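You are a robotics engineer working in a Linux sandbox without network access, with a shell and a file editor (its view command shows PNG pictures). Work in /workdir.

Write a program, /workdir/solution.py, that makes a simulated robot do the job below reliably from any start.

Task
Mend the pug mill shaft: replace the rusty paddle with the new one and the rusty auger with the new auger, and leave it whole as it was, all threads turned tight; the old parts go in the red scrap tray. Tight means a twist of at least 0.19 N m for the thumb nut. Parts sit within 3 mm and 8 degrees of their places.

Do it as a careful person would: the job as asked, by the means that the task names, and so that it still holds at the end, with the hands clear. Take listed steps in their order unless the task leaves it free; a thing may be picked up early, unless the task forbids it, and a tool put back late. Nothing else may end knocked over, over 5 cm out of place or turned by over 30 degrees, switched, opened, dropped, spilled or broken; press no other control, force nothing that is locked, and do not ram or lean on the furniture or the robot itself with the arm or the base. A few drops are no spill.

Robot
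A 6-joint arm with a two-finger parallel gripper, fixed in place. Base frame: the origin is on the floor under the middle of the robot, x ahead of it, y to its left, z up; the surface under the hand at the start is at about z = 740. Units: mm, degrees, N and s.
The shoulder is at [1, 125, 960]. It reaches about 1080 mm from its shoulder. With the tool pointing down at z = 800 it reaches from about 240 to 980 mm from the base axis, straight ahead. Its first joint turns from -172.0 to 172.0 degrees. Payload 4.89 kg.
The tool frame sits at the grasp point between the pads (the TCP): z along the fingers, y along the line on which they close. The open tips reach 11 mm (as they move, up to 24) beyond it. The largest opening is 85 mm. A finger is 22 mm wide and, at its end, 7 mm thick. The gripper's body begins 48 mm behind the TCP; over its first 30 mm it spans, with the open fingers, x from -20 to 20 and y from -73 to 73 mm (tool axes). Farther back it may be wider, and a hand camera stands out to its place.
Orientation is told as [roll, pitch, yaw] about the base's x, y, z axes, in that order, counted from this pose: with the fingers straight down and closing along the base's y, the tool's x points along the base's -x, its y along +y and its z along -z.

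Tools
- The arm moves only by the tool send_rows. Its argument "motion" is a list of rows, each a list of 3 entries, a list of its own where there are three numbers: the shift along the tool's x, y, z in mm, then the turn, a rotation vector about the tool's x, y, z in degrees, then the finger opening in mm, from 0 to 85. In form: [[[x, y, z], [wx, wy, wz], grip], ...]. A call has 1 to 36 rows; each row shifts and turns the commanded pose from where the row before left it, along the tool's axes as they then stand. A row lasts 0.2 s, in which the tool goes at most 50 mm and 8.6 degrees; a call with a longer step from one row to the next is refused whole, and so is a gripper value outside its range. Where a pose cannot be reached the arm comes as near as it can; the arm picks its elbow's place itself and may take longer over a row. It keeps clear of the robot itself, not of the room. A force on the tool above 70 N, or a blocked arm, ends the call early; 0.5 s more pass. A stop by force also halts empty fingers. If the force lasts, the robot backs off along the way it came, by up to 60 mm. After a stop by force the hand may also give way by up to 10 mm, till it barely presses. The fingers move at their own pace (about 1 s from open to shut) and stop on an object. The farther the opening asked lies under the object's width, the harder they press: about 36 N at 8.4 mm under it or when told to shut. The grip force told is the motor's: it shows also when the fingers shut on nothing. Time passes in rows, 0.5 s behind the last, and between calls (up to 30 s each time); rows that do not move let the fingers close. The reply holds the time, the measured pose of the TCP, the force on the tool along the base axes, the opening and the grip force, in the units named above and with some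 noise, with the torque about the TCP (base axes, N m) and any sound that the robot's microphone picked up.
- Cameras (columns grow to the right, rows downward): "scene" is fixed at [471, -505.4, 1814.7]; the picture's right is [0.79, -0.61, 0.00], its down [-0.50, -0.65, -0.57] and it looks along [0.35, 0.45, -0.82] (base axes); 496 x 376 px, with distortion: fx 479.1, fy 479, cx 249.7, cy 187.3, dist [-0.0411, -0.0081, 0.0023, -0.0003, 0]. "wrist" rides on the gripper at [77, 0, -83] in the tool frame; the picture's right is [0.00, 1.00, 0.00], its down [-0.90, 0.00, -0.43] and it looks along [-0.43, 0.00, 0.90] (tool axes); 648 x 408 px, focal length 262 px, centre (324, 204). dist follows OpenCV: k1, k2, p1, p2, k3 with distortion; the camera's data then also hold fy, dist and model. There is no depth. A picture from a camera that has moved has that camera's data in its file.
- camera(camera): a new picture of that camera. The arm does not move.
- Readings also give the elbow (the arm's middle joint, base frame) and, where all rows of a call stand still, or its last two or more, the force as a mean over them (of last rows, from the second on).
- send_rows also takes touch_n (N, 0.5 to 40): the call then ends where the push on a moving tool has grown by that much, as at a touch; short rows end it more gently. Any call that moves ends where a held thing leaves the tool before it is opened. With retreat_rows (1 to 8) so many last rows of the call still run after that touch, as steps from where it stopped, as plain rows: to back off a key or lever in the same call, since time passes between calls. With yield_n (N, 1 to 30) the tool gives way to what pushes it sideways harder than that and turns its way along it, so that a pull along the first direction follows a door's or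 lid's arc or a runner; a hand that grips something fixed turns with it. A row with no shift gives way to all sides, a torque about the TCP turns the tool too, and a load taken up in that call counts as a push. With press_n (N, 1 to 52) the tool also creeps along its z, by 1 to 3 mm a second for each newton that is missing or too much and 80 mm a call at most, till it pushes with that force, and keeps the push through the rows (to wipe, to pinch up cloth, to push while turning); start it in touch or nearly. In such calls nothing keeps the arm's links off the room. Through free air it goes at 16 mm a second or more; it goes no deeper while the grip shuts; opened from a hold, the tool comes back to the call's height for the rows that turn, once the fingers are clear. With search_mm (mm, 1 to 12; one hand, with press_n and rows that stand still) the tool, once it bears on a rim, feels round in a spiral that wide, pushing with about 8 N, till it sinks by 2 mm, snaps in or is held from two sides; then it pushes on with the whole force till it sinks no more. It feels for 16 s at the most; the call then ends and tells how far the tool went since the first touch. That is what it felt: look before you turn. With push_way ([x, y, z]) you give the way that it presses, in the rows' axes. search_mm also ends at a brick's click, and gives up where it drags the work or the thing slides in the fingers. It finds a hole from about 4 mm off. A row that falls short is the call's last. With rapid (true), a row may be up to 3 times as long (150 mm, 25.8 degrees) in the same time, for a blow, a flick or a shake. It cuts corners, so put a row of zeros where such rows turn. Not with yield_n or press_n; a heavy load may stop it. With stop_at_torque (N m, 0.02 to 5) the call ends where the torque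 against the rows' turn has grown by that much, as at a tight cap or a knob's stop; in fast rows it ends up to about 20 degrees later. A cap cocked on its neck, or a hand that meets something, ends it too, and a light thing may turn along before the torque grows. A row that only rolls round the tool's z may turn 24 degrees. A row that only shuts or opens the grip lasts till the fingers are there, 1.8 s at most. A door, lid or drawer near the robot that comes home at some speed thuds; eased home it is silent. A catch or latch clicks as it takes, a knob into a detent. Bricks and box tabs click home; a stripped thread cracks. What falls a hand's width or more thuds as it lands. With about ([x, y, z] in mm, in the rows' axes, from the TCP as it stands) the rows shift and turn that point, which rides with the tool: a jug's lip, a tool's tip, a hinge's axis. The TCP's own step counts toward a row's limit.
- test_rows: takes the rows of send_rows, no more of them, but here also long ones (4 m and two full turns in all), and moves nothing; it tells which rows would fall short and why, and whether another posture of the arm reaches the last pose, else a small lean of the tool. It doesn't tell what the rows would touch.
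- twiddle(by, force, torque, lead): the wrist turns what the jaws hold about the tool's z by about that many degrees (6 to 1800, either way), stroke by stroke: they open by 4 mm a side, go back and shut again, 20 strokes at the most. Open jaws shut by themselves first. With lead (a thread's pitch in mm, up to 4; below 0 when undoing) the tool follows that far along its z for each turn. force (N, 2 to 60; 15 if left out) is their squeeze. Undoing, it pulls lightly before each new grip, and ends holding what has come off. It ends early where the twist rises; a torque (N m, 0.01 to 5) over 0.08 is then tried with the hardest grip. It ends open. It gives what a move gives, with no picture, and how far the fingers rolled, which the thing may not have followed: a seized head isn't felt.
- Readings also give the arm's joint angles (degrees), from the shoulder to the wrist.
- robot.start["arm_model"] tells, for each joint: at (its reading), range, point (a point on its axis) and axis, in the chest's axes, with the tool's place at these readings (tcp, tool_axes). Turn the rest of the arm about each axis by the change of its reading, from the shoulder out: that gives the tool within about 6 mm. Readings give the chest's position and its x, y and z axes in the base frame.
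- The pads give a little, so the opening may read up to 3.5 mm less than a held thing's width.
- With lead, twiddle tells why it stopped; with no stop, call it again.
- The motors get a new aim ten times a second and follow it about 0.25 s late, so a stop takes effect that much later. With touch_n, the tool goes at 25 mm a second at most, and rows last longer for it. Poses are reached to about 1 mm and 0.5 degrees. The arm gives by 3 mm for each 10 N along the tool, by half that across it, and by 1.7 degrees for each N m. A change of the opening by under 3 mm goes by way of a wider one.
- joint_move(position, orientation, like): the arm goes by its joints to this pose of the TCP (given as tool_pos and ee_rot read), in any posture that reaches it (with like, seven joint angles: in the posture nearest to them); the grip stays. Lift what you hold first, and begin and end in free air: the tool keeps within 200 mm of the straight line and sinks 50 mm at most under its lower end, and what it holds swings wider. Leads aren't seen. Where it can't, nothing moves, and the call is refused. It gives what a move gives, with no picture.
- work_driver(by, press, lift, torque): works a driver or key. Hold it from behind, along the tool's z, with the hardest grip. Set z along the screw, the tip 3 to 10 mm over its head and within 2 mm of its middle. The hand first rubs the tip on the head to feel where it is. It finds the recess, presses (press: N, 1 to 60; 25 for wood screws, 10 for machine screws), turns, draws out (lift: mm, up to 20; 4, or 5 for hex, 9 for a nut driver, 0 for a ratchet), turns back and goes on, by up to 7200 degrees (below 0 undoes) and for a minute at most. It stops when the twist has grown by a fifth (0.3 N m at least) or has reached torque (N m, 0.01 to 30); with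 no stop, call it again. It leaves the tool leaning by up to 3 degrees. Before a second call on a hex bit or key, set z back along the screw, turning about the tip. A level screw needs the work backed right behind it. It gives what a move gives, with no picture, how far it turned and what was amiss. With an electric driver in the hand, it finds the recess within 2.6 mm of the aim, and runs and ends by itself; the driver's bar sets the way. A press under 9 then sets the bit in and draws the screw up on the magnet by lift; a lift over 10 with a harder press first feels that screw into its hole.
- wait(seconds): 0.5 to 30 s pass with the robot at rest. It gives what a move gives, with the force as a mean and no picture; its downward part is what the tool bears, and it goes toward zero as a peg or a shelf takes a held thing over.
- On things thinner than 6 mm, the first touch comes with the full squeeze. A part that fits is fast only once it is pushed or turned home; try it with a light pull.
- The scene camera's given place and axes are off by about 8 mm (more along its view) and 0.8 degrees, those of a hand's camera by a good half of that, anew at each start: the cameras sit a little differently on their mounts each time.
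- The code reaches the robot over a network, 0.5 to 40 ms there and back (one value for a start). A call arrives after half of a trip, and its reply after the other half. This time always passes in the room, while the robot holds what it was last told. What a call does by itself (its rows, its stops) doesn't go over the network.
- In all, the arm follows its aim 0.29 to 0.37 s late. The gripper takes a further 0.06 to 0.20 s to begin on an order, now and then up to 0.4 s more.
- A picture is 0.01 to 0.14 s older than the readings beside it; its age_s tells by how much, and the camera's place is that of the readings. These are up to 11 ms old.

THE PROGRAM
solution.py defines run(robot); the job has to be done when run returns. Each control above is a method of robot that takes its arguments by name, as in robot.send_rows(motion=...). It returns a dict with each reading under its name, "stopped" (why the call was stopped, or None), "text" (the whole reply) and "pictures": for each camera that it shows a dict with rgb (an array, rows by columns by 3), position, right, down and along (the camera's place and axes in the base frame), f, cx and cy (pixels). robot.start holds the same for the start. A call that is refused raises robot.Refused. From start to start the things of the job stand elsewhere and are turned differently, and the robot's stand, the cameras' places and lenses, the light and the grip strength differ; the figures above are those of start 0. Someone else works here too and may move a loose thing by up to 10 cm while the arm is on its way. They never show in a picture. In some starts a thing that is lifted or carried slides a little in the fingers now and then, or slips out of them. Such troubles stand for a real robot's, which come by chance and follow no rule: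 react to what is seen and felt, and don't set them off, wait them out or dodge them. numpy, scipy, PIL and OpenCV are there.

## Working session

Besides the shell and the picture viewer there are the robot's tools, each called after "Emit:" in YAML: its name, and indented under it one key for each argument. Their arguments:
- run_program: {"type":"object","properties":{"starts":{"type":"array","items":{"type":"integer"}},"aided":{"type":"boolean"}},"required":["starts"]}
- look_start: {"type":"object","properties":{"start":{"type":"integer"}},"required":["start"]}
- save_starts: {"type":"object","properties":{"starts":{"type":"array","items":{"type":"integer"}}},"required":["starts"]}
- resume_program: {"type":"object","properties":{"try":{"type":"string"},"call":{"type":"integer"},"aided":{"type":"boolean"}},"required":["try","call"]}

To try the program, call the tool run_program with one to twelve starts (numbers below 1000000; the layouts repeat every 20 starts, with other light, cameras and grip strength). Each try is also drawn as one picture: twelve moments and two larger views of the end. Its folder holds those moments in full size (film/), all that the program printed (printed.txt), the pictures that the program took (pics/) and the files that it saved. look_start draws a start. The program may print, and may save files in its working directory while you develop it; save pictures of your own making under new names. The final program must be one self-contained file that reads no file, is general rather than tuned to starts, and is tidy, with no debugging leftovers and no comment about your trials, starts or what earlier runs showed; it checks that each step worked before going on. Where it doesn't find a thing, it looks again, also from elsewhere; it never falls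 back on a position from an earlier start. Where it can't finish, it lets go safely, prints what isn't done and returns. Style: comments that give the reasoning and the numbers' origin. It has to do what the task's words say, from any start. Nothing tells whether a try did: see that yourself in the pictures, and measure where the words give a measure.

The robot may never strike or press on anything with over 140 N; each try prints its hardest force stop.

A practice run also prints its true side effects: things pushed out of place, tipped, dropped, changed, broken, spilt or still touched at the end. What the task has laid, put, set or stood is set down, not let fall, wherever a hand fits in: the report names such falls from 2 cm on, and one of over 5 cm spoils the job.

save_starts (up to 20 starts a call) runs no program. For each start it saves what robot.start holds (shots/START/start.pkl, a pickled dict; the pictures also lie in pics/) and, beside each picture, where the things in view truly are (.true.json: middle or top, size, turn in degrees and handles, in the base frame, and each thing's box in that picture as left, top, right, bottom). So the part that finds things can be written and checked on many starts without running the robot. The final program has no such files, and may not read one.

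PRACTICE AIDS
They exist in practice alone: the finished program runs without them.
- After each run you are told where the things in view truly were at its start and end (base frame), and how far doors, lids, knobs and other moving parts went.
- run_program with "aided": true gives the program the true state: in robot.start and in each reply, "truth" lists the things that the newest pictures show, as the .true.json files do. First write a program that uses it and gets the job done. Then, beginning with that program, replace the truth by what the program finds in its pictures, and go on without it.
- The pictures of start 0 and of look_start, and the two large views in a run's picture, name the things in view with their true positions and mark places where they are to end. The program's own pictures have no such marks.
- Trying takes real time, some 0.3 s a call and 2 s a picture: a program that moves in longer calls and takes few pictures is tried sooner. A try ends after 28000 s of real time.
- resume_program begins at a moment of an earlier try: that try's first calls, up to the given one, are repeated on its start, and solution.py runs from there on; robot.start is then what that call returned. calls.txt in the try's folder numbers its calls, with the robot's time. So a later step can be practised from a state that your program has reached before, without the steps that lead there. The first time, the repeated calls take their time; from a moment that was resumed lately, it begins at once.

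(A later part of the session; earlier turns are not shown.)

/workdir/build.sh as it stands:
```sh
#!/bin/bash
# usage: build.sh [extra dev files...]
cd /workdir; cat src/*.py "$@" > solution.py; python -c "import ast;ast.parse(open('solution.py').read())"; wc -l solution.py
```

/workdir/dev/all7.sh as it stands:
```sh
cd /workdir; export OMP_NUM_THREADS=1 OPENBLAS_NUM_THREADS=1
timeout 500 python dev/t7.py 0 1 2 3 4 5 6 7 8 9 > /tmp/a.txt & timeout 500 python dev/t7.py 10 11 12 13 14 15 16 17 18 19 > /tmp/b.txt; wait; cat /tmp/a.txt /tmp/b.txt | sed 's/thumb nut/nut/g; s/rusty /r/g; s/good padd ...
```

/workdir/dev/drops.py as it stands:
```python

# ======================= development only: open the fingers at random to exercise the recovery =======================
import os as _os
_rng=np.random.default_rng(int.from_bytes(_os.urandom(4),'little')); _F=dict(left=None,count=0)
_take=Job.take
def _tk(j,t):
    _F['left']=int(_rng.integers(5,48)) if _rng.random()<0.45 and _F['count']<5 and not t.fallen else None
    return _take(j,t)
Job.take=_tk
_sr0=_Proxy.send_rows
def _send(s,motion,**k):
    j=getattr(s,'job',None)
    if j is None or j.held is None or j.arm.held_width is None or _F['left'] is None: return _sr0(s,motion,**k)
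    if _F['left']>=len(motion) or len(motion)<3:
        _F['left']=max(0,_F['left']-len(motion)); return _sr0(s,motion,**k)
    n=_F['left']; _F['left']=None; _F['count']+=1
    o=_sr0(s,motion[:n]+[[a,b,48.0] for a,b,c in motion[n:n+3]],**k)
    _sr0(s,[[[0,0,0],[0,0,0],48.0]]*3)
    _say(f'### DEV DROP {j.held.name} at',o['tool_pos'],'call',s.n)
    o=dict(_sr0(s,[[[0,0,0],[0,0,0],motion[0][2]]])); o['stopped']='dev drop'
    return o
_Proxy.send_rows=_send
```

```bash
cd /workdir && grep -h -E '^padS' /tmp/a.txt /tmp/b.txt | cut -c1-200; grep -h -E '^(augerL|augerD|nutD|nutR)' /tmp/a.txt | cut -c1-200 | sort; bash dev/all7.sh; grep -c NO /tmp/all7.txt; cut -c1-420 /tmp/all7.txt
```

```text
padS 8 off 295 dir 166 R 690 top -124 yaw -34: new paddl>rig l90 c0.0/0.0 t45
padS 17 off 233 dir 121 R 598 top -61 yaw 29: new paddl>rig l90 c0.0/0.0 t45
padS 8 off 203 dir 150 R 805 top -138 yaw -48: new paddl>rig l45 c0.0/0.0 t0
padS 19 off 151 dir -43 R 786 top 91 yaw 1: new paddl>rig l90 c0.0/0.0 t45
padS 5 off 97 dir 4 R 971 top 3 yaw -87: new paddl>rig l90 c10.1/0.0 t60
padS 4 off 136 dir -172 R 686 top -155 yaw -65: new paddl>rig l45 c0.0/0.0 t0
padS 7 off 200 dir -156 R 556 top -60 yaw 30: new paddl>rig l45 c0.0/0.0 t0
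padS 19 off 174 dir 50 R 739 top 30 yaw -60: new paddl>rig l90 c0.0/0.0 t50
padS 13 off 224 dir -39 R 895 top -46 yaw 44: new paddl>rig l90 c0.0/0.0 t45
padS 18 off 225 dir 20 R 856 top -98 yaw -8: new paddl>rig l45 c2.2/0.0 t0
padS 19 off 119 dir 51 R 703 top 24 yaw -66: new paddl>rig l90 c1.2/0.0 t45
padS 12 off 297 dir -92 R 854 top 129 yaw 39: new paddl>rig l45 c0.0/0.0 t0
padS 3 off 163 dir -20 R 892 top 107 yaw 17: new paddl>rig l90 c2.9/0.0 t55
padS 1 off 159 dir 101 R 656 top -143 yaw -53: new paddl>rig l45 c6.8/0.0 t0
padS 16 off 156 dir 8 R 850 top -27 yaw 63: new paddl>rig l90 c5.3/0.0 t55
padS 8 off 219 dir -150 R 806 top -161 yaw -71: new paddl>rig l90 c0.0/0.0 t45
augerD 0 off 153 dir -173 R 655 top -66 yaw 24: new auger>rig l135 c0.0/0.1 t65
augerD 10 off 135 dir -28 R 966 top -111 yaw -21: new auger>rig l135 c0.0/0.0 t65
augerD 10 off 253 dir -111 R 814 top -4 yaw 86: new auger>rig l135 c0.0/0.0 t65
augerD 15 off 204 dir -76 R 930 top -177 yaw -87: new auger>rig l135 c0.0/0.2 t65
augerD 16 off 155 dir 159 R 563 top -75 yaw 15: new auger>rig l135 c0.0/0.0 t65 3s
augerD 7 off 190 dir -26 R 906 top -36 yaw 54: new auger>rig l135 c0.0/0.0 t65
augerD 7 off 227 dir -134 R 625 top 66 yaw -24: new auger>rig l135 c0.0/0.0 t65
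augerD 9 off 170 dir 121 R 797 top -40 yaw 50: new auger>rig l135 c0.0/0.0 t65
augerL 1 off 226 dir 8 R 907 top -131 yaw -68: new auger>rig l85 c1.2/0.0 t15
augerL 11 off 299 dir -92 R 928 top -3 yaw 60: new auger>rig l135 c0.0/0.0 t65
augerL 13 off 224 dir 103 R 675 top -160 yaw 83: new auger>rig l80 c0.0/0.2 t10
augerL 16 off 162 dir 27 R 861 top 113 yaw -4: new auger>rig l85 c2.9/0.0 t15
augerL 18 off 174 dir -134 R 578 top -106 yaw -44: new auger>rig l80 c0.0/0.0 t10
augerL 19 off 222 dir -107 R 647 top -43 yaw 20: new auger>rig l80 c0.0/0.0 t10
augerL 9 off 163 dir 67 R 949 top -94 yaw -31: new auger>rig l135 c0.0/0.0 t65
augerL 9 off 288 dir -128 R 791 top -138 yaw -75: new auger>rig l80 c0.5/0.0 t10
nutD 0 off 277 dir -174 R 537 top 15 yaw -75: thumb nut>rig l135 c0.0/0.0 t75
nutD 1 off 291 dir 52 R 863 top 177 yaw 87: thumb nut>rig l150 c3.9/0.7 t85
nutD 10 off 131 dir 97 R 818 top 127 yaw 37: thumb nut>rig l135 c0.1/0.0 t75 3s
nutD 10 off 184 dir -138 R 730 top -177 yaw -87: thumb nut>rig l135 c0.6/0.0 t75
nutD 14 off 285 dir -172 R 485 top -110 yaw -20: thumb nut>rig l135 c0.0/0.2 t80
nutD 19 off 287 dir 166 R 364 top 124 yaw 34: thumb nut>rig l135 c0.0/0.0 t75
nutD 4 off 260 dir -116 R 769 top 151 yaw 61: thumb nut>rig l135 c0.1/0.3 t75
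nutD 4 off 273 dir 58 R 945 top -19 yaw 71: thumb nut>rig l150 c1.6/0.9 t85
nutR 1 off 241 dir -156 R 472 top -81 yaw 9: thumb nut>rig l30 c0.0/0.0 t0
nutR 12 off 123 dir -76 R 803 top -65 yaw 25: thumb nut>rig l45 c0.0/0.0 t0
nutR 13 off 111 dir 119 R 645 top -107 yaw -17: thumb nut>rig l95 c5.6/0.0 t50
nutR 18 off 263 dir -135 R 557 top 178 yaw 88: thumb nut>rig l70 c0.0/0.0 t30
nutR 19 off 190 dir -36 R 821 top 36 yaw -54: thumb nut>rig l85 c4.3/0.3 t35
nutR 8 off 123 dir 126 R 908 top -166 yaw -76: thumb nut>rig l45 c0.4/0.0 t0
nutR 8 off 180 dir -167 R 796 top -74 yaw 16: thumb nut>rig l30 c0.0/0.0 t0
nutR 9 off 207 dir 150 R 697 top -44 yaw 46: thumb nut>rig l65 c0.0/0.0 t30
0
0 503 185 103 -120/10 | -45/40 | 45/40 | 120/10 | nut>tab l0 c1.1/0.0 | raug>tra l0 c0.3/0.0 left11.6 9s | gp>tab l42 c1.1/0.0 | rpad>tra l42 c1.1/4.3 3s | np>sha l42 c0.0/2.5 | gp>sha l42 c0.0/2.5 | na>sha l0 c0.0/0.4 | nut>sha l0 c0.0/2.4
1 479 159 96 -120/10 | -45/40 | 45/40 | 120/10 | nut>tab l0 c1.0/0.0 | raug>tra l0 c0.3/0.0 left9.2 8s | gp>tab l42 c1.1/0.0 | rpad>tra l42 c1.1/4.2 | np>sha l42 c0.2/2.5 | gp>sha l42 c0.0/2.5 | na>sha l0 c0.0/0.4 | nut>sha l0 c0.0/2.4
2 488 159 96 -120/10 | -45/40 | 45/40 | 120/10 | nut>tab l0 c1.1/0.0 | raug>tra l0 c0.3/0.0 left10.3 13s | gp>tab l42 c1.1/0.0 | rpad>tra l42 c1.1/4.3 3s | np>sha l42 c0.0/2.5 | gp>sha l42 c0.0/2.5 | na>sha l0 c0.0/0.4 | nut>sha l0 c0.0/2.4
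3 470 152 92 -105/10 | -45/40 | 45/40 | 105/10 | nut>tab l0 c1.0/0.0 | raug>tra l15 c0.3/0.0 left9.2 6s | gp>tab l42 c1.1/0.0 | rpad>tra l42 c1.1/4.2 | np>sha l42 c0.2/2.5 | gp>sha l42 c0.0/2.5 | na>sha l0 c0.0/0.4 | nut>sha l0 c0.0/2.4
4 515 183 106 -120/10 | -45/40 | 45/40 | 120/10 | nut>tab l0 c1.1/0.0 | raug>tra l0 c0.3/0.0 left11.6 10s | gp>tab l42 c1.1/0.0 | rpad>tra l42 c1.1/4.3 3s | np>sha l42 c0.0/2.5 | gp>sha l42 c0.0/2.5 | na>sha l0 c0.0/0.4 | nut>sha l0 c0.0/2.4
5 496 183 106 -120/10 | -45/40 | 45/40 | 120/10 | nut>tab l0 c1.0/0.0 | raug>tra l0 c0.3/0.0 left11.6 10s | gp>tab l42 c1.1/0.0 | rpad>tra l42 c1.1/4.3 | np>sha l42 c0.0/2.5 | gp>sha l42 c0.0/2.5 | na>sha l0 c0.0/0.4 | nut>sha l0 c0.0/2.4
6 482 171 96 -120/10 | -45/40 | 45/40 | 120/10 | nut>tab l0 c1.0/0.0 | raug>tra l30 c0.3/0.0 left9.5 6s | gp>tab l42 c1.1/0.0 | rpad>tra l42 c1.1/4.2 | np>sha l42 c0.0/2.5 | gp>sha l42 c0.0/2.5 | na>sha l30 c0.0/0.8 | nut>sha l0 c0.0/2.4
7 475 158 95 -120/10 | -45/40 | 45/40 | 120/10 | nut>tab l0 c1.1/0.0 | raug>tra l0 c0.3/0.0 left11.6 12s | gp>tab l42 c1.1/0.0 | rpad>tra l42 c1.1/4.3 4s | np>sha l42 c0.0/2.5 | gp>sha l42 c0.0/2.5 | na>sha l0 c0.0/0.4 | nut>sha l0 c0.0/2.4
8 471 159 98 -105/10 | -45/40 | 45/40 | 90/10 | nut>tab l0 c1.1/0.0 | raug>tra l0 c0.3/0.0 left10.3 12s | gp>tab l42 c1.1/0.0 | rpad>tra l42 c1.1/4.3 | np>sha l42 c0.0/2.5 | gp>sha l42 c0.0/2.5 | na>sha l30 c0.0/0.4 | nut>sha l0 c0.0/2.4
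9 520 199 110 -120/10 | -45/40 | 45/40 | 120/10 | nut>tab l0 c1.0/0.0 | raug>tra l0 c0.3/0.0 left11.6 10s | gp>tab l42 c1.1/0.0 | rpad>tra l42 c1.1/4.3 | np>sha l42 c0.0/2.5 | gp>sha l42 c0.0/2.5 | na>sha l0 c0.0/0.4 | nut>sha l0 c0.0/2.4
10 520 201 114 -120/10 | -45/40 | 45/40 | 120/10 | nut>tab l0 c1.1/0.0 | raug>tra l0 c0.3/0.0 left11.6 11s | gp>tab l42 c1.1/0.0 | rpad>tra l42 c1.1/4.3 3s | np>sha l42 c0.0/2.5 | gp>sha l42 c0.0/2.5 | na>sha l0 c0.0/0.4 | nut>sha l0 c0.0/2.4
11 530 206 114 -120/10 | -45/40 | 45/40 | 120/10 | nut>tab l0 c1.0/0.0 | raug>tra l15 c0.3/0.0 left11.6 7s | gp>tab l42 c1.1/0.0 | rpad>tra l42 c1.1/4.3 | np>sha l42 c0.0/2.5 | gp>sha l42 c0.0/2.5 | na>sha l0 c0.0/0.4 | nut>sha l0 c0.0/2.4
12 473 150 94 -120/10 | -45/40 | 45/40 | 120/10 | nut>tab l0 c1.1/0.0 | raug>tra l0 c0.3/0.0 left9.5 13s | gp>tab l42 c1.1/0.0 | rpad>tra l42 c1.1/3.8 3s | np>sha l42 c0.0/2.5 | gp>sha l42 c0.0/2.5 | na>sha l0 c0.0/0.4 | nut>sha l0 c0.0/2.4
13 495 174 100 -120/10 | -45/40 | 45/40 | 120/10 | nut>tab l0 c1.0/0.0 | raug>tra l15 c0.3/0.0 left11.6 7s | gp>tab l42 c1.1/0.0 | rpad>tra l42 c1.1/4.3 | np>sha l42 c0.0/2.5 | gp>sha l42 c0.0/2.5 | na>sha l0 c0.0/0.4 | nut>sha l0 c0.0/2.4
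14 445 172 104 -90/10 | -45/40 | 45/40 | 90/10 | nut>tab l0 c1.0/0.0 | raug>tra l0 c0.3/0.0 left10.3 10s | gp>tab l42 c1.1/0.0 | rpad>tra l42 c1.1/4.3 | np>sha l42 c0.0/2.5 | gp>sha l42 c0.0/2.5 | na>sha l0 c0.0/0.4 | nut>sha l0 c0.0/2.4
15 464 170 97 -105/10 | -45/40 | 45/40 | 105/10 | nut>tab l0 c1.0/0.0 | raug>tra l0 c0.3/0.0 left10.3 11s | gp>tab l42 c1.1/0.0 | rpad>tra l42 c1.1/4.3 | np>tab l20 c0.0/0.0 !! np>sha l42 c0.0/2.5 | gp>sha l42 c0.0/2.5 | na>sha l0 c0.0/0.4 | nut>sha l0 c0.0/2.4
16 503 172 99 -120/10 | -45/40 | 45/40 | 120/10 | nut>tab l0 c1.0/0.0 | raug>tra l0 c0.3/0.0 left9.2 9s | gp>tab l42 c1.1/0.0 | rpad>tra l42 c1.1/4.2 | np>sha l42 c0.0/2.5 | gp>sha l42 c0.0/2.5 | na>sha l0 c0.0/0.4 | nut>sha l0 c0.0/2.4
17 522 202 112 -120/10 | -45/40 | 45/40 | 120/10 | nut>tab l0 c1.0/0.0 | raug>tra l15 c0.3/0.0 left9.2 7s | gp>tab l42 c1.1/0.0 | rpad>tra l42 c1.1/4.2 | np>sha l42 c0.0/2.5 | gp>sha l42 c0.0/2.5 | na>sha l0 c0.0/0.4 | nut>sha l0 c0.0/2.4
18 513 191 111 -120/10 | -45/40 | 45/40 | 120/10 | nut>tab l0 c1.0/0.0 | raug>tra l0 c0.3/0.0 left11.6 10s | gp>tab l42 c1.1/0.0 | rpad>tra l42 c1.1/4.3 3s | np>sha l42 c0.0/2.5 | gp>sha l42 c0.0/2.5 | na>sha l0 c0.0/0.4 | nut>sha l0 c0.0/2.4
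19 531 212 120 -120/10 | -45/40 | 45/40 | 120/10 | nut>tab l0 c1.1/0.0 | raug>tra l0 c0.3/0.0 left11.6 12s | gp>tab l42 c1.1/0.0 | rpad>tra l42 c1.1/3.8 | np>sha l47 c0.4/2.6 | gp>sha l42 c0.0/2.5 | na>sha l0 c0.0/0.4 | nut>sha l0 c0.0/2.4
```

```bash
cd /workdir && ./build.sh dev/wrap.py
```

```text
2058 solution.py
```

Emit:
run_program:
  starts: [37,38,39,40,41,42,43,44,46,54]
  aided: true

```text
start 37: the program ran to its end; ended at 616 s after 324 calls; force stops 0; side effects: none; picture: runs/015_start37/film.png
truly, at the start (base frame, mm): paddle middle [460.0, 672.0, 794.0], turned -45.0 degrees; paddle middle [460.0, 672.0, 822.0], turned 45.0 degrees; paddle middle [439.0, 455.0, 754.0], turned 168.0 degrees; paddle middle [460.0, 672.0, 878.0], turned 45.0 degrees; auger middle [654.0, 574.0, 767.0], turned -17.0 degrees; thumb nut middle [460.0, 672.0, 955.0], turned -45.0 degrees; rusty paddle middle [460.0, 672.0, 850.0], turned -45.0 degrees; rusty auger middle [460.0, 672.0, 919.0], turned -45.0 degrees; red scrap tray top [240.0, 891.0, 744.0], turned -45.0 degrees
truly, at the end (base frame, mm): paddle middle [460.0, 672.0, 794.0], turned -45.0 degrees; paddle middle [460.0, 672.0, 822.0], turned 45.0 degrees; paddle middle [460.0, 672.0, 850.0], turned -44.0 degrees; paddle middle [460.0, 672.0, 878.0], turned 45.0 degrees; auger middle [460.0, 672.0, 919.0], turned 135.0 degrees; thumb nut middle [460.0, 672.0, 955.0], turned -36.0 degrees; rusty paddle middle [269.0, 850.0, 758.0], turned -150.0 degrees; rusty auger middle [242.0, 934.0, 771.0], turned -105.0 degrees; red scrap tray top [240.0, 891.0, 744.0], turned -45.0 degrees
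Setback: the new paddle has moved.
The shaft is mended, and the old parts are in the scrap tray.
end t 615.5 calls 324 pics 38 cpu 35

start 38: the program ran to its end; ended at 599 s after 301 calls; force stops 0; side effects: none; picture: runs/015_start38/film.png
truly, at the start (base frame, mm): paddle middle [650.0, 200.0, 794.0], turned -90.0 degrees; paddle middle [650.0, 200.0, 822.0], turned 0.0 degrees; paddle middle [740.0, -121.0, 754.0], turned -150.0 degrees; paddle middle [650.0, 200.0, 878.0], turned 0.0 degrees; auger middle [734.0, 22.0, 767.0], turned -62.0 degrees; thumb nut middle [650.0, 200.0, 955.0], turned -90.0 degrees; rusty paddle middle [650.0, 200.0, 850.0], turned -90.0 degrees; rusty auger middle [650.0, 200.0, 919.0], turned -90.0 degrees; red scrap tray top [650.0, 510.0, 744.0], turned -90.0 degrees
truly, at the end (base frame, mm): paddle middle [650.0, 200.0, 794.0], turned -90.0 degrees; paddle middle [650.0, 200.0, 822.0], turned 0.0 degrees; paddle middle [650.0, 200.0, 850.0], turned -90.0 degrees; paddle middle [650.0, 200.0, 878.0], turned 0.0 degrees; auger middle [650.0, 200.0, 919.0], turned 90.0 degrees; thumb nut middle [650.0, 200.0, 955.0], turned -126.0 degrees; rusty paddle middle [649.0, 559.0, 758.0], turned -165.0 degrees; rusty auger middle [682.0, 475.0, 771.0], turned -150.0 degrees; red scrap tray top [650.0, 510.0, 744.0], turned -90.0 degrees
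Setback: the fingers didn't get the thumb nut.
The shaft is mended, and the old parts are in the scrap tray.
end t 598.7 calls 301 pics 38 cpu 44

start 39: the program ran to its end; ended at 621 s after 319 calls; force stops 0; side effects: none; picture: runs/015_start39/film.png
truly, at the start (base frame, mm): paddle middle [650.0, 100.0, 794.0], turned -90.0 degrees; paddle middle [650.0, 100.0, 822.0], turned 0.0 degrees; paddle middle [868.0, 109.0, 754.0], turned 36.0 degrees; paddle middle [650.0, 100.0, 878.0], turned 0.0 degrees; auger middle [653.0, -110.0, 767.0], turned -171.0 degrees; thumb nut middle [650.0, 100.0, 955.0], turned -90.0 degrees; rusty paddle middle [650.0, 100.0, 850.0], turned -90.0 degrees; rusty auger middle [650.0, 100.0, 919.0], turned -90.0 degrees; red scrap tray top [650.0, 410.0, 744.0], turned -90.0 degrees
truly, at the end (base frame, mm): paddle middle [650.0, 100.0, 794.0], turned -90.0 degrees; paddle middle [650.0, 100.0, 822.0], turned 0.0 degrees; paddle middle [650.0, 100.0, 850.0], turned 90.0 degrees; paddle middle [650.0, 100.0, 878.0], turned 0.0 degrees; auger middle [650.0, 100.0, 919.0], turned -90.0 degrees; thumb nut middle [650.0, 100.0, 955.0], turned -108.0 degrees; rusty paddle middle [659.0, 459.0, 758.0], turned -166.0 degrees; rusty auger middle [682.0, 376.0, 771.0], turned -150.0 degrees; red scrap tray top [650.0, 410.0, 744.0], turned -90.0 degrees
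Setback: the good paddle slipped out of the fingers.
Setback: the good paddle has moved.
The shaft is mended, and the old parts are in the scrap tray.
end t 620.6 calls 319 pics 39 cpu 41

start 40: the program ran to its end; ended at 567 s after 298 calls; force stops 0; side effects: none; picture: runs/015_start40/film.png
truly, at the start (base frame, mm): paddle middle [800.0, 100.0, 794.0], turned -90.0 degrees; paddle middle [800.0, 100.0, 822.0], turned 0.0 degrees; paddle middle [683.0, -99.0, 754.0], turned 152.0 degrees; paddle middle [800.0, 100.0, 878.0], turned 0.0 degrees; auger middle [915.0, -47.0, 767.0], turned -73.0 degrees; thumb nut middle [800.0, 100.0, 955.0], turned -90.0 degrees; rusty paddle middle [800.0, 100.0, 850.0], turned -90.0 degrees; rusty auger middle [800.0, 100.0, 919.0], turned -90.0 degrees; red scrap tray top [800.0, 410.0, 744.0], turned -90.0 degrees
truly, at the end (base frame, mm): paddle middle [800.0, 100.0, 794.0], turned -90.0 degrees; paddle middle [800.0, 100.0, 822.0], turned 0.0 degrees; paddle middle [800.0, 100.0, 850.0], turned -90.0 degrees; paddle middle [800.0, 100.0, 878.0], turned 0.0 degrees; auger middle [800.0, 100.0, 919.0], turned 90.0 degrees; thumb nut middle [800.0, 100.0, 955.0], turned -147.0 degrees; rusty paddle middle [801.0, 460.0, 758.0], turned -166.0 degrees; rusty auger middle [830.0, 375.0, 771.0], turned -151.0 degrees; red scrap tray top [800.0, 410.0, 744.0], turned -90.0 degrees
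Setback: the fingers didn't get the thumb nut.
The shaft is mended, and the old parts are in the scrap tray.
end t 566.8 calls 298 pics 38 cpu 36

start 41: the program ran to its end; ended at 590 s after 300 calls; force stops 0; side effects: none; picture: runs/015_start41/film.png
truly, at the start (base frame, mm): paddle middle [389.0, 672.0, 794.0], turned -45.0 degrees; paddle middle [389.0, 672.0, 822.0], turned 45.0 degrees; paddle middle [343.0, 537.0, 754.0], turned -45.0 degrees; paddle middle [389.0, 672.0, 878.0], turned 45.0 degrees; auger middle [641.0, 444.0, 767.0], turned -60.0 degrees; thumb nut middle [389.0, 672.0, 955.0], turned -45.0 degrees; rusty paddle middle [389.0, 672.0, 850.0], turned -45.0 degrees; rusty auger middle [389.0, 672.0, 919.0], turned -45.0 degrees; red scrap tray top [170.0, 891.0, 744.0], turned -45.0 degrees
truly, at the end (base frame, mm): paddle middle [389.0, 672.0, 794.0], turned -45.0 degrees; paddle middle [389.0, 672.0, 822.0], turned 45.0 degrees; paddle middle [389.0, 672.0, 850.0], turned -45.0 degrees; paddle middle [389.0, 672.0, 878.0], turned 45.0 degrees; auger middle [389.0, 672.0, 919.0], turned -45.0 degrees; thumb nut middle [389.0, 672.0, 955.0], turned -50.0 degrees; rusty paddle middle [136.0, 924.0, 758.0], turned -121.0 degrees; rusty auger middle [218.0, 888.0, 771.0], turned -106.0 degrees; red scrap tray top [170.0, 891.0, 744.0], turned -45.0 degrees
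The shaft is mended, and the old parts are in the scrap tray.
end t 589.6 calls 300 pics 36 cpu 36

start 42: the program ran to its end; ended at 638 s after 335 calls; force stops 0; side effects: none; picture: runs/015_start42/film.png
truly, at the start (base frame, mm): paddle middle [400.0, 650.0, 794.0], turned 0.0 degrees; paddle middle [400.0, 650.0, 822.0], turned 90.0 degrees; paddle middle [602.0, 451.0, 754.0], turned -12.0 degrees; paddle middle [400.0, 650.0, 878.0], turned 90.0 degrees; auger middle [628.0, 702.0, 767.0], turned 140.0 degrees; thumb nut middle [400.0, 650.0, 955.0], turned 0.0 degrees; rusty paddle middle [400.0, 650.0, 850.0], turned 0.0 degrees; rusty auger middle [400.0, 650.0, 919.0], turned 0.0 degrees; red scrap tray top [90.0, 650.0, 744.0], turned 0.0 degrees
truly, at the end (base frame, mm): paddle middle [400.0, 650.0, 794.0], turned 0.0 degrees; paddle middle [400.0, 650.0, 822.0], turned 90.0 degrees; paddle middle [400.0, 650.0, 850.0], turned 0.0 degrees; paddle middle [400.0, 650.0, 878.0], turned 90.0 degrees; auger middle [400.0, 650.0, 919.0], turned -180.0 degrees; thumb nut middle [400.0, 650.0, 955.0], turned -63.0 degrees; rusty paddle middle [138.0, 645.0, 758.0], turned 75.0 degrees; rusty auger middle [55.0, 680.0, 771.0], turned 90.0 degrees; red scrap tray top [90.0, 650.0, 744.0], turned 0.0 degrees
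Setback: the fingers didn't get the thumb nut.
Setback: the thumb nut slipped out of the fingers.
The shaft is mended, and the old parts are in the scrap tray.
end t 637.6 calls 335 pics 42 cpu 45

start 43: the program ran to its end; ended at 579 s after 301 calls; force stops 0; side effects: none; picture: runs/015_start43/film.png
truly, at the start (base frame, mm): paddle middle [389.0, 742.0, 794.0], turned -45.0 degrees; paddle middle [389.0, 742.0, 822.0], turned 45.0 degrees; paddle middle [582.0, 702.0, 754.0], turned -37.0 degrees; paddle middle [389.0, 742.0, 878.0], turned 45.0 degrees; auger middle [510.0, 628.0, 767.0], turned 132.0 degrees; thumb nut middle [389.0, 742.0, 955.0], turned -45.0 degrees; rusty paddle middle [389.0, 742.0, 850.0], turned -45.0 degrees; rusty auger middle [389.0, 742.0, 919.0], turned -45.0 degrees; red scrap tray top [170.0, 962.0, 744.0], turned -45.0 degrees
truly, at the end (base frame, mm): paddle middle [389.0, 742.0, 794.0], turned -45.0 degrees; paddle middle [389.0, 742.0, 822.0], turned 45.0 degrees; paddle middle [389.0, 743.0, 850.0], turned -45.0 degrees; paddle middle [389.0, 742.0, 878.0], turned 45.0 degrees; auger middle [389.0, 743.0, 919.0], turned 136.0 degrees; thumb nut middle [389.0, 742.0, 955.0], turned -52.0 degrees; rusty paddle middle [143.0, 1001.0, 758.0], turned -121.0 degrees; rusty auger middle [217.0, 960.0, 771.0], turned -105.0 degrees; red scrap tray top [170.0, 962.0, 744.0], turned -45.0 degrees
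The shaft is mended, and the old parts are in the scrap tray.
end t 578.8 calls 301 pics 36 cpu 32

start 44: the program ran to its end; ended at 639 s after 334 calls; force stops 0; side effects: none; picture: runs/015_start44/film.png
truly, at the start (base frame, mm): paddle middle [800.0, 50.0, 794.0], turned -90.0 degrees; paddle middle [800.0, 50.0, 822.0], turned 0.0 degrees; paddle middle [758.0, -203.0, 754.0], turned 53.0 degrees; paddle middle [800.0, 50.0, 878.0], turned 0.0 degrees; auger middle [892.0, -127.0, 767.0], turned -34.0 degrees; thumb nut middle [800.0, 50.0, 955.0], turned -90.0 degrees; rusty paddle middle [800.0, 50.0, 850.0], turned -90.0 degrees; rusty auger middle [800.0, 50.0, 919.0], turned -90.0 degrees; red scrap tray top [800.0, 360.0, 744.0], turned -90.0 degrees
truly, at the end (base frame, mm): paddle middle [800.0, 50.0, 794.0], turned -90.0 degrees; paddle middle [800.0, 50.0, 822.0], turned 0.0 degrees; paddle middle [800.0, 49.0, 850.0], turned 90.0 degrees; paddle middle [800.0, 49.0, 878.0], turned 0.0 degrees; auger middle [800.0, 49.0, 919.0], turned 90.0 degrees; thumb nut middle [800.0, 50.0, 955.0], turned -125.0 degrees; rusty paddle middle [790.0, 312.0, 758.0], turned -16.0 degrees; rusty auger middle [833.0, 389.0, 771.0], turned -151.0 degrees; red scrap tray top [800.0, 360.0, 744.0], turned -90.0 degrees
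Setback: the new auger slipped out of the fingers.
Setback: the fingers didn't get the thumb nut.
The shaft is mended, and the old parts are in the scrap tray.
end t 639.4 calls 334 pics 43 cpu 61

start 46: the program ran to its end; ended at 563 s after 295 calls; force stops 0; side effects: none; picture: runs/015_start46/film.png
truly, at the start (base frame, mm): paddle middle [700.0, 450.0, 794.0], turned -90.0 degrees; paddle middle [700.0, 450.0, 822.0], turned 0.0 degrees; paddle middle [773.0, 271.0, 754.0], turned -130.0 degrees; paddle middle [700.0, 450.0, 878.0], turned 0.0 degrees; auger middle [931.0, 478.0, 767.0], turned -176.0 degrees; thumb nut middle [700.0, 450.0, 955.0], turned -90.0 degrees; rusty paddle middle [700.0, 450.0, 850.0], turned -90.0 degrees; rusty auger middle [700.0, 450.0, 919.0], turned -90.0 degrees; red scrap tray top [700.0, 760.0, 744.0], turned -90.0 degrees
truly, at the end (base frame, mm): paddle middle [700.0, 450.0, 794.0], turned -90.0 degrees; paddle middle [700.0, 450.0, 822.0], turned 0.0 degrees; paddle middle [700.0, 450.0, 850.0], turned -91.0 degrees; paddle middle [700.0, 450.0, 878.0], turned 0.0 degrees; auger middle [700.0, 450.0, 919.0], turned 91.0 degrees; thumb nut middle [700.0, 450.0, 955.0], turned -114.0 degrees; rusty paddle middle [689.0, 809.0, 758.0], turned -166.0 degrees; rusty auger middle [732.0, 727.0, 771.0], turned -180.0 degrees; red scrap tray top [700.0, 760.0, 744.0], turned -90.0 degrees
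Setback: the new paddle has moved.
The shaft is mended, and the old parts are in the scrap tray.
end t 563.0 calls 295 pics 39 cpu 32

start 54: the program ran to its end; ended at 570 s after 295 calls; force stops 0; side effects: none; picture: runs/015_start54/film.png
truly, at the start (base frame, mm): paddle middle [350.0, 800.0, 794.0], turned 0.0 degrees; paddle middle [350.0, 800.0, 822.0], turned 90.0 degrees; paddle middle [622.0, 797.0, 754.0], turned -140.0 degrees; paddle middle [350.0, 800.0, 878.0], turned 90.0 degrees; auger middle [347.0, 640.0, 767.0], turned -107.0 degrees; thumb nut middle [350.0, 800.0, 955.0], turned 0.0 degrees; rusty paddle middle [350.0, 800.0, 850.0], turned 0.0 degrees; rusty auger middle [350.0, 800.0, 919.0], turned 0.0 degrees; red scrap tray top [40.0, 800.0, 744.0], turned 0.0 degrees
truly, at the end (base frame, mm): paddle middle [350.0, 800.0, 794.0], turned 0.0 degrees; paddle middle [350.0, 800.0, 822.0], turned 90.0 degrees; paddle middle [350.0, 800.0, 850.0], turned 179.0 degrees; paddle middle [350.0, 800.0, 878.0], turned 90.0 degrees; auger middle [350.0, 800.0, 919.0], turned -180.0 degrees; thumb nut middle [350.0, 800.0, 955.0], turned 12.0 degrees; rusty paddle middle [88.0, 794.0, 758.0], turned 75.0 degrees; rusty auger middle [8.0, 829.0, 771.0], turned 90.0 degrees; red scrap tray top [40.0, 800.0, 744.0], turned 0.0 degrees
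The shaft is mended, and the old parts are in the scrap tray.
end t 569.7 calls 295 pics 36 cpu 32
```

```bash
cd /workdir; for s in 38 40 42 44; do echo == $s; grep -B7 -A4 "SETBACK the fingers didn" runs/015_start$s/log.txt | cut -c1-200; done
```

```text
== 38
    #215 picture wrist
    #216 t438.4 rows1  [570.7, -16.6, 837.2] [-0.1, 0.0, -11.9] F [-0.21, 0.06, 0.06] M [0.0, 0.02, -0.01] w 52.0 0.0 q6 -5.1  
    #217 t441.9 rows14 {'touch_n': 8} [570.6, -16.5, 766.9] [-0.1, 0.0, -11.9] F [-1.0, -0.4, 0.6] M [0.0, -0.01, -0.01] w 52.0 0.0 q6 -5.1  
    #218 t442.8 rows1  [571.1, -15.6, 765.5] [-0.1, 0.0, -11.9] F [0.9, 0.0, 0.3] M [0.02, -0.03, 0.03] w 52.0 0.1 q6 -5.0  
  -> reach cpu 0.1 thumb nut: [571.2 -16.  749.2] yaw 28.1 tilt 0.0  ERR [-0.8  0.   1.2] yaw 0.0 truetilt 0 lean 0
    #219 t444.1 rows1  [571.1, -15.6, 765.5] [-0.1, 0.0, -11.9] F [-0.15, -0.11, -0.01] M [-0.01, -0.01, -0.05] w 22.1 0.0 q6 -5.0  
    #220 t445.4 rows3  [571.1, -15.6, 765.5] [-0.1, 0.0, -11.9] F [-0.18, 0.04, -0.24] M [0.01, 0.03, -0.04] w 22.1 0.1 q6 -5.0  
!!! [445s #220] SETBACK the fingers didn't get the thumb nut
[445s #220] let_go
    #221 t446.7 rows1  [571.1, -15.6, 765.5] [-0.1, 0.0, -11.9] F [-0.03, 0.06, 0.17] M [0.04, -0.01, 0.0] w 43.9 0.1 q6 -5.0  
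    #222 t448.0 rows3  [570.4, -16.0, 786.2] [-0.1, 0.0, -11.9] F [-1.0, 0.7, 0.3] M [-0.01, -0.02, -0.02] w 43.9 0.1 q6 -5.0  
    #223 t449.3 rows3  [570.8, -16.6, 836.1] [-0.1, 0.0, -11.9] F [-0.4, -0.3, -1.0] M [-0.04, 0.0, -0.01] w 43.9 0.1 q6 -5.1  
== 40
    #209 picture wrist
    #210 t413.6 rows1  [611.0, 101.2, 837.2] [0.1, -0.2, 1.0] F [-0.16, 0.06, 0.19] M [-0.02, 0.0, -0.03] w 52.5 0.1 q6 -4.5  
    #211 t417.0 rows14 {'touch_n': 8} [612.1, 101.4, 767.5] [0.1, -0.1, 1.0] F [0.2, 0.2, -0.1] M [0.02, -0.01, -0.04] w 52.5 0.0 q6 -4.5  
    #212 t417.8 rows1  [610.6, 101.1, 766.4] [0.1, -0.2, 1.0] F [-0.2, -0.1, -0.8] M [0.0, 0.01, 0.01] w 52.5 0.1 q6 -4.5  
  -> reach cpu 0.1 thumb nut: [611.  100.9 749.5] yaw 41.2 tilt 0.0  ERR [ 1.  -0.1  1.5] yaw 0.0 truetilt 0 lean 0
    #213 t418.9 rows1  [610.6, 101.1, 766.4] [0.1, -0.2, 1.0] F [-0.1, 0.03, -0.04] M [0.01, -0.02, 0.01] w 22.4 0.0 q6 -4.5  
    #214 t420.1 rows3  [610.6, 101.1, 766.5] [0.1, -0.2, 1.0] F [0.07, 0.03, -0.13] M [-0.02, 0.0, -0.01] w 22.4 0.2 q6 -4.5  
!!! [420s #214] SETBACK the fingers didn't get the thumb nut
[420s #214] let_go
    #215 t421.3 rows1  [610.6, 101.2, 766.5] [0.1, -0.2, 1.0] F [0.04, -0.24, -0.05] M [-0.01, -0.03, -0.03] w 44.4 0.0 q6 -4.5  
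    #216 t422.5 rows3  [610.5, 101.2, 786.9] [0.1, -0.2, 1.0] F [0.6, 0.0, 0.0] M [0.02, -0.02, -0.01] w 44.4 0.1 q6 -4.5  
    #217 t423.7 rows3  [610.3, 101.3, 837.0] [0.2, -0.2, 1.0] F [-0.7, -0.3, 0.4] M [-0.01, -0.02, 0.04] w 44.4 0.0 q6 -4.5  
== 42
    #222 t440.9 rows14 {'touch_n': 8} [399.6, 458.4, 767.0] [-0.1, 0.1, 38.5] F [0.3, 0.0, 0.0] M [-0.01, -0.01, 0.02] w 52.3 0.1 q6 1.4  
    #223 t441.8 rows1  [399.5, 458.4, 766.2] [-0.1, 0.1, 38.5] F [0.1, -0.6, -0.1] M [0.0, 0.0, -0.02] w 52.3 0.1 q6 1.4  
    #224 t442.7 rows1  [400.0, 459.4, 766.0] [-0.1, 0.1, 39.0] F [-0.1, 0.4, 0.8] M [-0.01, 0.01, -0.01] w 52.3 0.1 q6 0.9  
    #225 t443.6 rows1  [399.8, 459.3, 765.9] [0.1, -0.4, 38.6] F [-0.2, -0.6, 0.1] M [-0.02, 0.03, -0.01] w 52.3 0.0 q6 1.3  
  -> reach cpu 0.1 thumb nut: [399.8 458.9 749. ] yaw 78.7 tilt 0.0  ERR [-0.2 -0.1  1. ] yaw -0.0 truetilt 0 lean 0
    #226 t444.9 rows1  [399.9, 459.3, 765.9] [0.1, -0.4, 38.6] F [0.11, 0.07, 0.3] M [-0.03, 0.0, -0.01] w 22.8 0.1 q6 1.3  
    #227 t446.2 rows3  [399.9, 459.3, 765.9] [0.1, -0.4, 38.6] F [-0.17, 0.07, 0.1] M [0.01, 0.01, -0.03] w 22.8 0.0 q6 1.3  
!!! [446s #227] SETBACK the fingers didn't get the thumb nut
[446s #227] let_go
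    #228 t447.6 rows1  [399.9, 459.3, 765.9] [0.1, -0.4, 38.6] F [0.03, 0.22, 0.01] M [-0.04, 0.02, 0.01] w 44.3 0.0 q6 1.3  
    #229 t448.9 rows3  [400.0, 459.1, 785.6] [0.1, -0.4, 38.6] F [0.3, 0.7, -0.1] M [-0.01, 0.0, -0.02] w 44.3 0.1 q6 1.3  
    #230 t450.2 rows3  [400.0, 458.4, 835.7] [0.1, -0.4, 38.6] F [-0.2, 1.2, -0.9] M [-0.01, -0.01, 0.01] w 44.3 0.0 q6 1.3  
== 44
    #243 picture wrist
    #244 t482.6 rows1  [610.9, 84.0, 838.5] [-0.1, 0.2, -1.2] F [0.12, 0.12, -0.19] M [0.0, -0.02, -0.01] w 51.7 0.1 q6 -4.0  
    #245 t486.1 rows14 {'touch_n': 8} [610.9, 83.9, 767.9] [-0.1, 0.2, -1.2] F [-0.2, 0.2, -0.1] M [0.05, -0.01, 0.02] w 51.7 0.0 q6 -4.0  
    #246 t486.9 rows1  [611.8, 83.2, 766.7] [-0.1, 0.2, -1.2] F [0.4, -0.1, 0.2] M [-0.02, 0.01, -0.03] w 51.7 0.0 q6 -4.1  
  -> reach cpu 0.1 thumb nut: [611.8  83.7 749.4] yaw 38.8 tilt 0.0  ERR [-0.2  0.7  1.4] yaw -0.0 truetilt 0 lean 0
    #247 t488.1 rows1  [611.7, 83.1, 766.7] [0.3, -0.2, -1.2] F [0.3, 0.36, 0.05] M [0.0, 0.0, 0.01] w 21.4 0.1 q6 -4.3  
    #248 t489.3 rows3  [611.7, 83.1, 766.7] [0.3, -0.2, -1.2] F [-0.22, -0.06, -0.09] M [0.02, -0.01, -0.02] w 21.4 0.1 q6 -4.3  
!!! [489s #248] SETBACK the fingers didn't get the thumb nut
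[489s #248] let_go
    #249 t490.5 rows1  [611.7, 83.1, 766.7] [0.3, -0.2, -1.2] F [0.15, 0.07, 0.03] M [0.04, 0.04, -0.01] w 43.6 0.1 q6 -4.3  
    #250 t491.7 rows3  [612.4, 83.7, 787.6] [0.3, -0.2, -1.2] F [0.2, 0.7, -0.6] M [0.02, 0.03, 0.0] w 43.6 0.0 q6 -4.2  
    #251 t492.9 rows3  [612.2, 83.5, 837.9] [0.3, -0.2, -1.2] F [0.8, 0.7, -0.3] M [0.04, 0.02, 0.01] w 43.6 0.0 q6 -4.2  
```

```bash
cd /workdir && for s in 37 39 46; do echo == $s; grep -v '^    #' runs/015_start$s/log.txt | grep -B9 -A9 "SETBACK.*moved" | cut -c1-200; done
```

```text
== 37
  -> touch_down cpu 0.0 True off [1.  1.6 0.6]
[272s #122] let_go
[276s #125] move new paddle shaft_places
[276s #125] locate new paddle
  -> locate cpu 0.7 new paddle: [439.1 455.8 754.8] yaw 167.7 tilt 0.0  ERR [0.1 0.8 0.8] yaw -0.3 truetilt 0
[283s #129] move new paddle shaft_places
[283s #129] choose new paddle  <lambda>
  -> choose cpu 0.1 grip lean 42 goal [459.4 671.8 836.8] yaw -45 tilt 0
[283s #129] reach new paddle 
!!! [288s #132] SETBACK the new paddle has moved
[288s #132] move new paddle shaft_places
[288s #132] locate new paddle
  -> refresh MOVED 89 new paddle: [361.8 412.3 754.8] yaw 172.2 tilt 0.0  ERR [-0.2  0.3  0.8] yaw 0.2 truetilt 0
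  -> locate cpu 0.8 new paddle: [361.8 412.3 754.8] yaw 172.2 tilt 0.0  ERR [-0.2  0.3  0.8] yaw 0.2 truetilt 0
[293s #135] move new paddle shaft_places
[293s #135] choose new paddle  <lambda>
  -> choose cpu 0.1 grip lean 42 goal [459.4 671.8 836.8] yaw -45 tilt 0
[293s #135] reach new paddle 
  -> reach cpu 0.2 new paddle: [361.8 412.2 754.8] yaw 172.3 tilt 0.0  ERR [-0.2  0.2  0.8] yaw 0.3 truetilt 0 lean 42
== 39
[357s #164] sits_right  new paddle
  -> sits_right cpu 0.0 True new paddle score 0.71 off [-0.1 -0.1  0. ] [0.  0.1 0.2]
[357s #164] move good paddle shaft_places
[357s #164] locate good paddle
  -> locate cpu 0.3 good paddle: [ 527.6 -229.8  754.5] yaw 156.4 tilt 0.0  ERR [-0.4  0.2  0.5] yaw 0.4 truetilt 0
[365s #168] move good paddle shaft_places
[365s #168] choose good paddle  <lambda>
  -> choose cpu 0.0 grip lean 42 goal [650.1  99.6 864.4] yaw -180 tilt 0
[365s #168] reach good paddle 
!!! [369s #171] SETBACK the good paddle has moved
[369s #171] move good paddle shaft_places
[369s #171] locate good paddle
  -> refresh MOVED 65 good paddle: [ 514.8 -165.8  754.5] yaw 151.5 tilt 0.0  ERR [-0.2 -0.8  0.5] yaw -0.5 truetilt 0
  -> locate cpu 0.5 good paddle: [ 514.8 -165.8  754.4] yaw 151.5 tilt 0.0  ERR [-0.2 -0.8  0.4] yaw -0.5 truetilt 0
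[374s #174] move good paddle shaft_places
[374s #174] choose good paddle  <lambda>
  -> choose cpu 0.0 grip lean 42 goal [650.1  99.6 864.4] yaw -180 tilt 0
[374s #174] reach good paddle 
  -> reach cpu 0.2 good paddle: [ 514.9 -165.8  754.9] yaw 151.7 tilt 0.1  ERR [-0.1 -0.8  0.9] yaw -0.3 truetilt 0 lean 42
== 46
  -> touch_down cpu 0.0 True off [-1.  -1.1  0.4]
[249s #112] let_go
[252s #115] move new paddle shaft_places
[252s #115] locate new paddle
  -> locate cpu 1.7 new paddle: [772.9 271.2 755.1] yaw 50.0 tilt 0.0  ERR [-0.1  0.2  1.1] yaw 0.0 truetilt 0
[262s #119] move new paddle shaft_places
[262s #119] choose new paddle  <lambda>
  -> choose cpu 0.0 grip lean 42 goal [699.8 450.5 837.2] yaw 90 tilt 0
[262s #119] reach new paddle 
!!! [267s #122] SETBACK the new paddle has moved
[267s #122] move new paddle shaft_places
[267s #122] locate new paddle
  -> refresh MOVED 87 new paddle: [824.4 200.9 755.1] yaw 51.4 tilt 0.0  ERR [0.4 0.9 1.1] yaw 0.4 truetilt 0
  -> locate cpu 0.8 new paddle: [824.4 200.9 755.2] yaw 51.4 tilt 0.0  ERR [0.4 0.9 1.2] yaw 0.4 truetilt 0
[271s #125] move new paddle shaft_places
[271s #125] choose new paddle  <lambda>
  -> choose cpu 0.0 grip lean 42 goal [699.8 450.5 837.2] yaw 90 tilt 0
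[271s #125] reach new paddle 
  -> reach cpu 0.1 new paddle: [824.5 200.8 755.1] yaw 51.3 tilt 0.0  ERR [0.5 0.8 1.1] yaw 0.3 truetilt 0 lean 42
```

```bash
cd /workdir && for s in 38 40 42 44; do echo == $s; grep -v '^    #' runs/015_start$s/log.txt | grep -A6 "SETBACK the fingers didn" | cut -c1-200; done; for s in 39 42 44; do echo == $s;  grep -v '^    #' runs/015_start$s/log.txt | grep -B5 -A16 "SETBACK it left" | cut -c1-170; done
```

```text
== 38
!!! [445s #220] SETBACK the fingers didn't get the thumb nut
[445s #220] let_go
[449s #223] move thumb nut shaft_places
[449s #223] locate thumb nut
  -> refresh MOVED 99 thumb nut: [538.7  77.1 749.2] yaw 0.1 tilt 0.0  ERR [-0.3  0.1  1.2] yaw 0.0 truetilt 0
  -> locate cpu 0.3 thumb nut: [538.6  77.1 749.2] yaw 0.2 tilt 0.0  ERR [-0.4  0.1  1.2] yaw 0.0 truetilt 0
[453s #227] move thumb nut shaft_places
== 40
!!! [420s #214] SETBACK the fingers didn't get the thumb nut
[420s #214] let_go
[424s #217] move thumb nut shaft_places
[424s #217] locate thumb nut
  -> refresh MOVED 92 thumb nut: [536.8  46.8 749.5] yaw -0.7 tilt 0.0  ERR [ 0.8 -1.2  1.5] yaw 0.0 truetilt 0
  -> locate cpu 0.3 thumb nut: [536.8  46.8 749.5] yaw -0.8 tilt 0.0  ERR [ 0.8 -1.2  1.5] yaw -0.0 truetilt 0
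[427s #221] move thumb nut shaft_places
== 42
!!! [446s #227] SETBACK the fingers didn't get the thumb nut
[446s #227] let_go
[450s #230] move thumb nut shaft_places
[450s #230] locate thumb nut
  -> refresh MOVED 63 thumb nut: [458.  483.2 749. ] yaw -0.1 tilt 0.0  ERR [-1.   0.2  1. ] yaw 0.0 truetilt 0
  -> locate cpu 0.3 thumb nut: [458.  483.2 749. ] yaw -0.4 tilt 0.0  ERR [-1.   0.2  1. ] yaw -0.0 truetilt 0
[454s #234] move thumb nut shaft_places
== 44
!!! [489s #248] SETBACK the fingers didn't get the thumb nut
[489s #248] let_go
[493s #251] move thumb nut shaft_places
[493s #251] locate thumb nut
  -> refresh MOVED 51 thumb nut: [573.8 117.5 749.4] yaw -1.2 tilt 0.0  ERR [-0.2  0.5  1.4] yaw 0.0 truetilt 0
  -> locate cpu 0.2 thumb nut: [573.8 117.5 749.4] yaw -1.5 tilt 0.0  ERR [-0.2  0.5  1.4] yaw -0.0 truetilt 0
[497s #255] move thumb nut shaft_places
== 39
[187s #78] choose good paddle  <lambda>
  -> choose cpu 0.0 grip lean 42 goal [ 530.3 -229.3  740.4] yaw 157 tilt 0
[187s #78] reach good paddle 
  -> reach cpu 0.2 good paddle: [650.1  99.6 878.4] yaw -179.9 tilt 0.0  ERR [ 0.1 -0.4  0.4] yaw 0.1 truetilt 0 lean 42
[198s #82] lift
!!! [202s #83] SETBACK it left the fingers
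[202s #83] let_go
[206s #86] locate good paddle
[207s #87] seek_on_shaft good paddle
  -> seek_on_shaft cpu 2.9 True
  -> locate cpu 2.9 good paddle: [650.1  99.6 878.4] yaw -179.9 tilt 0.0  ERR [ 0.1 -0.4  0.4] yaw 0.1 truetilt 0
[218s #93] move good paddle table_places
[218s #93] choose good paddle  <lambda>
  -> choose cpu 0.0 grip lean 42 goal [ 530.3 -229.3  740.4] yaw 157 tilt 0
[218s #93] reach good paddle 
  -> reach cpu 0.1 good paddle: [650.1  99.6 878.4] yaw -179.9 tilt 0.0  ERR [ 0.1 -0.4  0.4] yaw 0.1 truetilt 0 lean 42
[232s #98] lift
  -> in hand slid [-0.3 -0.1 -0.5] [ 0.   0.3 -0.2] good paddle: [647.6  98.8 994.6] yaw -179.8 tilt 0.3  ERR [-0.4 -0.2  0.6] yaw 0.2 truetilt 0
[239s #101] put table_places
[239s #101] choose good paddle  <lambda>
  -> choose cpu 0.0 grip lean 42 goal [ 530.3 -229.3  740.4] yaw 157 tilt 0
  -> in hand slid [-0.4 -0.3  0.3] [ 0.1 -0.2  0.2] good paddle: [ 484.6 -211.1  852.6] yaw 156.1 tilt 0.5  ERR [ 0.6 -0.1  0.6] yaw 0.1 truetilt 0
== 42
[454s #234] choose thumb nut  <lambda>
  -> choose cpu 1.8 grip lean 0 goal [399.5 649.9 946.7] yaw 0 tilt 0
[454s #234] reach thumb nut 
  -> reach cpu 0.1 thumb nut: [458.1 483.  749.1] yaw -0.4 tilt 0.0  ERR [-0.9  0.   1.1] yaw -0.0 truetilt 0 lean 0
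[466s #240] lift
!!! [468s #241] SETBACK it left the fingers
[468s #241] let_go
[472s #244] locate thumb nut
[473s #245] overview  
[482s #251] inspect thumb nut
  -> locate cpu 3.4 thumb nut: [458.4 483.8 748.9] yaw -3.8 tilt 0.0  ERR [-0.6 -0.2  0.9] yaw 0.0 truetilt 0
[486s #254] move thumb nut shaft_places
[486s #254] choose thumb nut  <lambda>
  -> choose cpu 1.6 grip lean 0 goal [399.5 649.9 946.7] yaw -30 tilt 0
[486s #254] reach thumb nut 
  -> reach cpu 0.1 thumb nut: [458.3 483.6 749. ] yaw -3.8 tilt 0.0  ERR [-0.7 -0.4  1. ] yaw 0.0 truetilt 0 lean 0
[502s #263] lift
[505s #264] put shaft_places
[505s #264] choose thumb nut  <lambda>
  -> choose cpu 0.1 grip lean 1 goal [399.5 649.9 946.7] yaw -30 tilt 0
  -> in hand slid [-0.2 -0.   0.1] [ 0.3 -0.7  0. ] thumb nut: [398.  650.8 987.8] yaw -29.6 tilt 1.0  ERR [-0.   0.8 -0.2] yaw -0.0 truetilt 1
[510s #267] slip_nut_on 
== 44
  -> reach cpu 0.1 new auger: [ 892.1 -126.9  767. ] yaw 145.8 tilt 0.1  ERR [0.1 0.1 0. ] yaw -0.2 truetilt 0 lean 0
[396s #200] lift
[399s #201] put shaft_places
[399s #201] choose new auger  <lambda>
  -> choose cpu 0.0 grip lean 0 goal [799.7  50.  892.6] yaw -90 tilt 0
!!! [401s #202] SETBACK it left the fingers
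[401s #202] locate new auger
[403s #203] overview  
[414s #209] inspect new auger
  -> locate cpu 19.2 new auger: [ 889.1 -144.8  767.6] yaw 168.3 tilt 0.0  ERR [0.1 0.2 0.6] yaw -0.7 truetilt 0
[425s #212] move new auger shaft_places
[425s #212] choose new auger  <lambda>
  -> choose cpu 0.0 grip lean 0 goal [799.7  50.  892.6] yaw -90 tilt 0
[425s #212] reach new auger 
  -> reach cpu 0.2 new auger: [ 889.1 -144.8  767.2] yaw 168.5 tilt 0.0  ERR [0.1 0.2 0.2] yaw -0.5 truetilt 0 lean 0
[442s #219] lift
[445s #220] put shaft_places
[445s #220] choose new auger  <lambda>
  -> choose cpu 0.0 grip lean 0 goal [799.7  50.  892.6] yaw -90 tilt 0
  -> in hand slid [-0.6 -0.2  3.8] [-0.3 -0.7 -3.3] new auger: [ 797.9   52.6 1002. ] yaw -86.5 tilt 0.7  ERR [-0.1  0.6  1. ] yaw -0.5 truetilt 0
[452s #223] slide_home 
  -> slide_home cpu 0.0 True off [-0.5  0.   0.3]
```

```bash
cd /workdir && ./build.sh && cp solution.py /workdir/dev/good_015.py && ./build.sh dev/wrap.py dev/drops.py
```

```text
1972 solution.py
2080 solution.py
```

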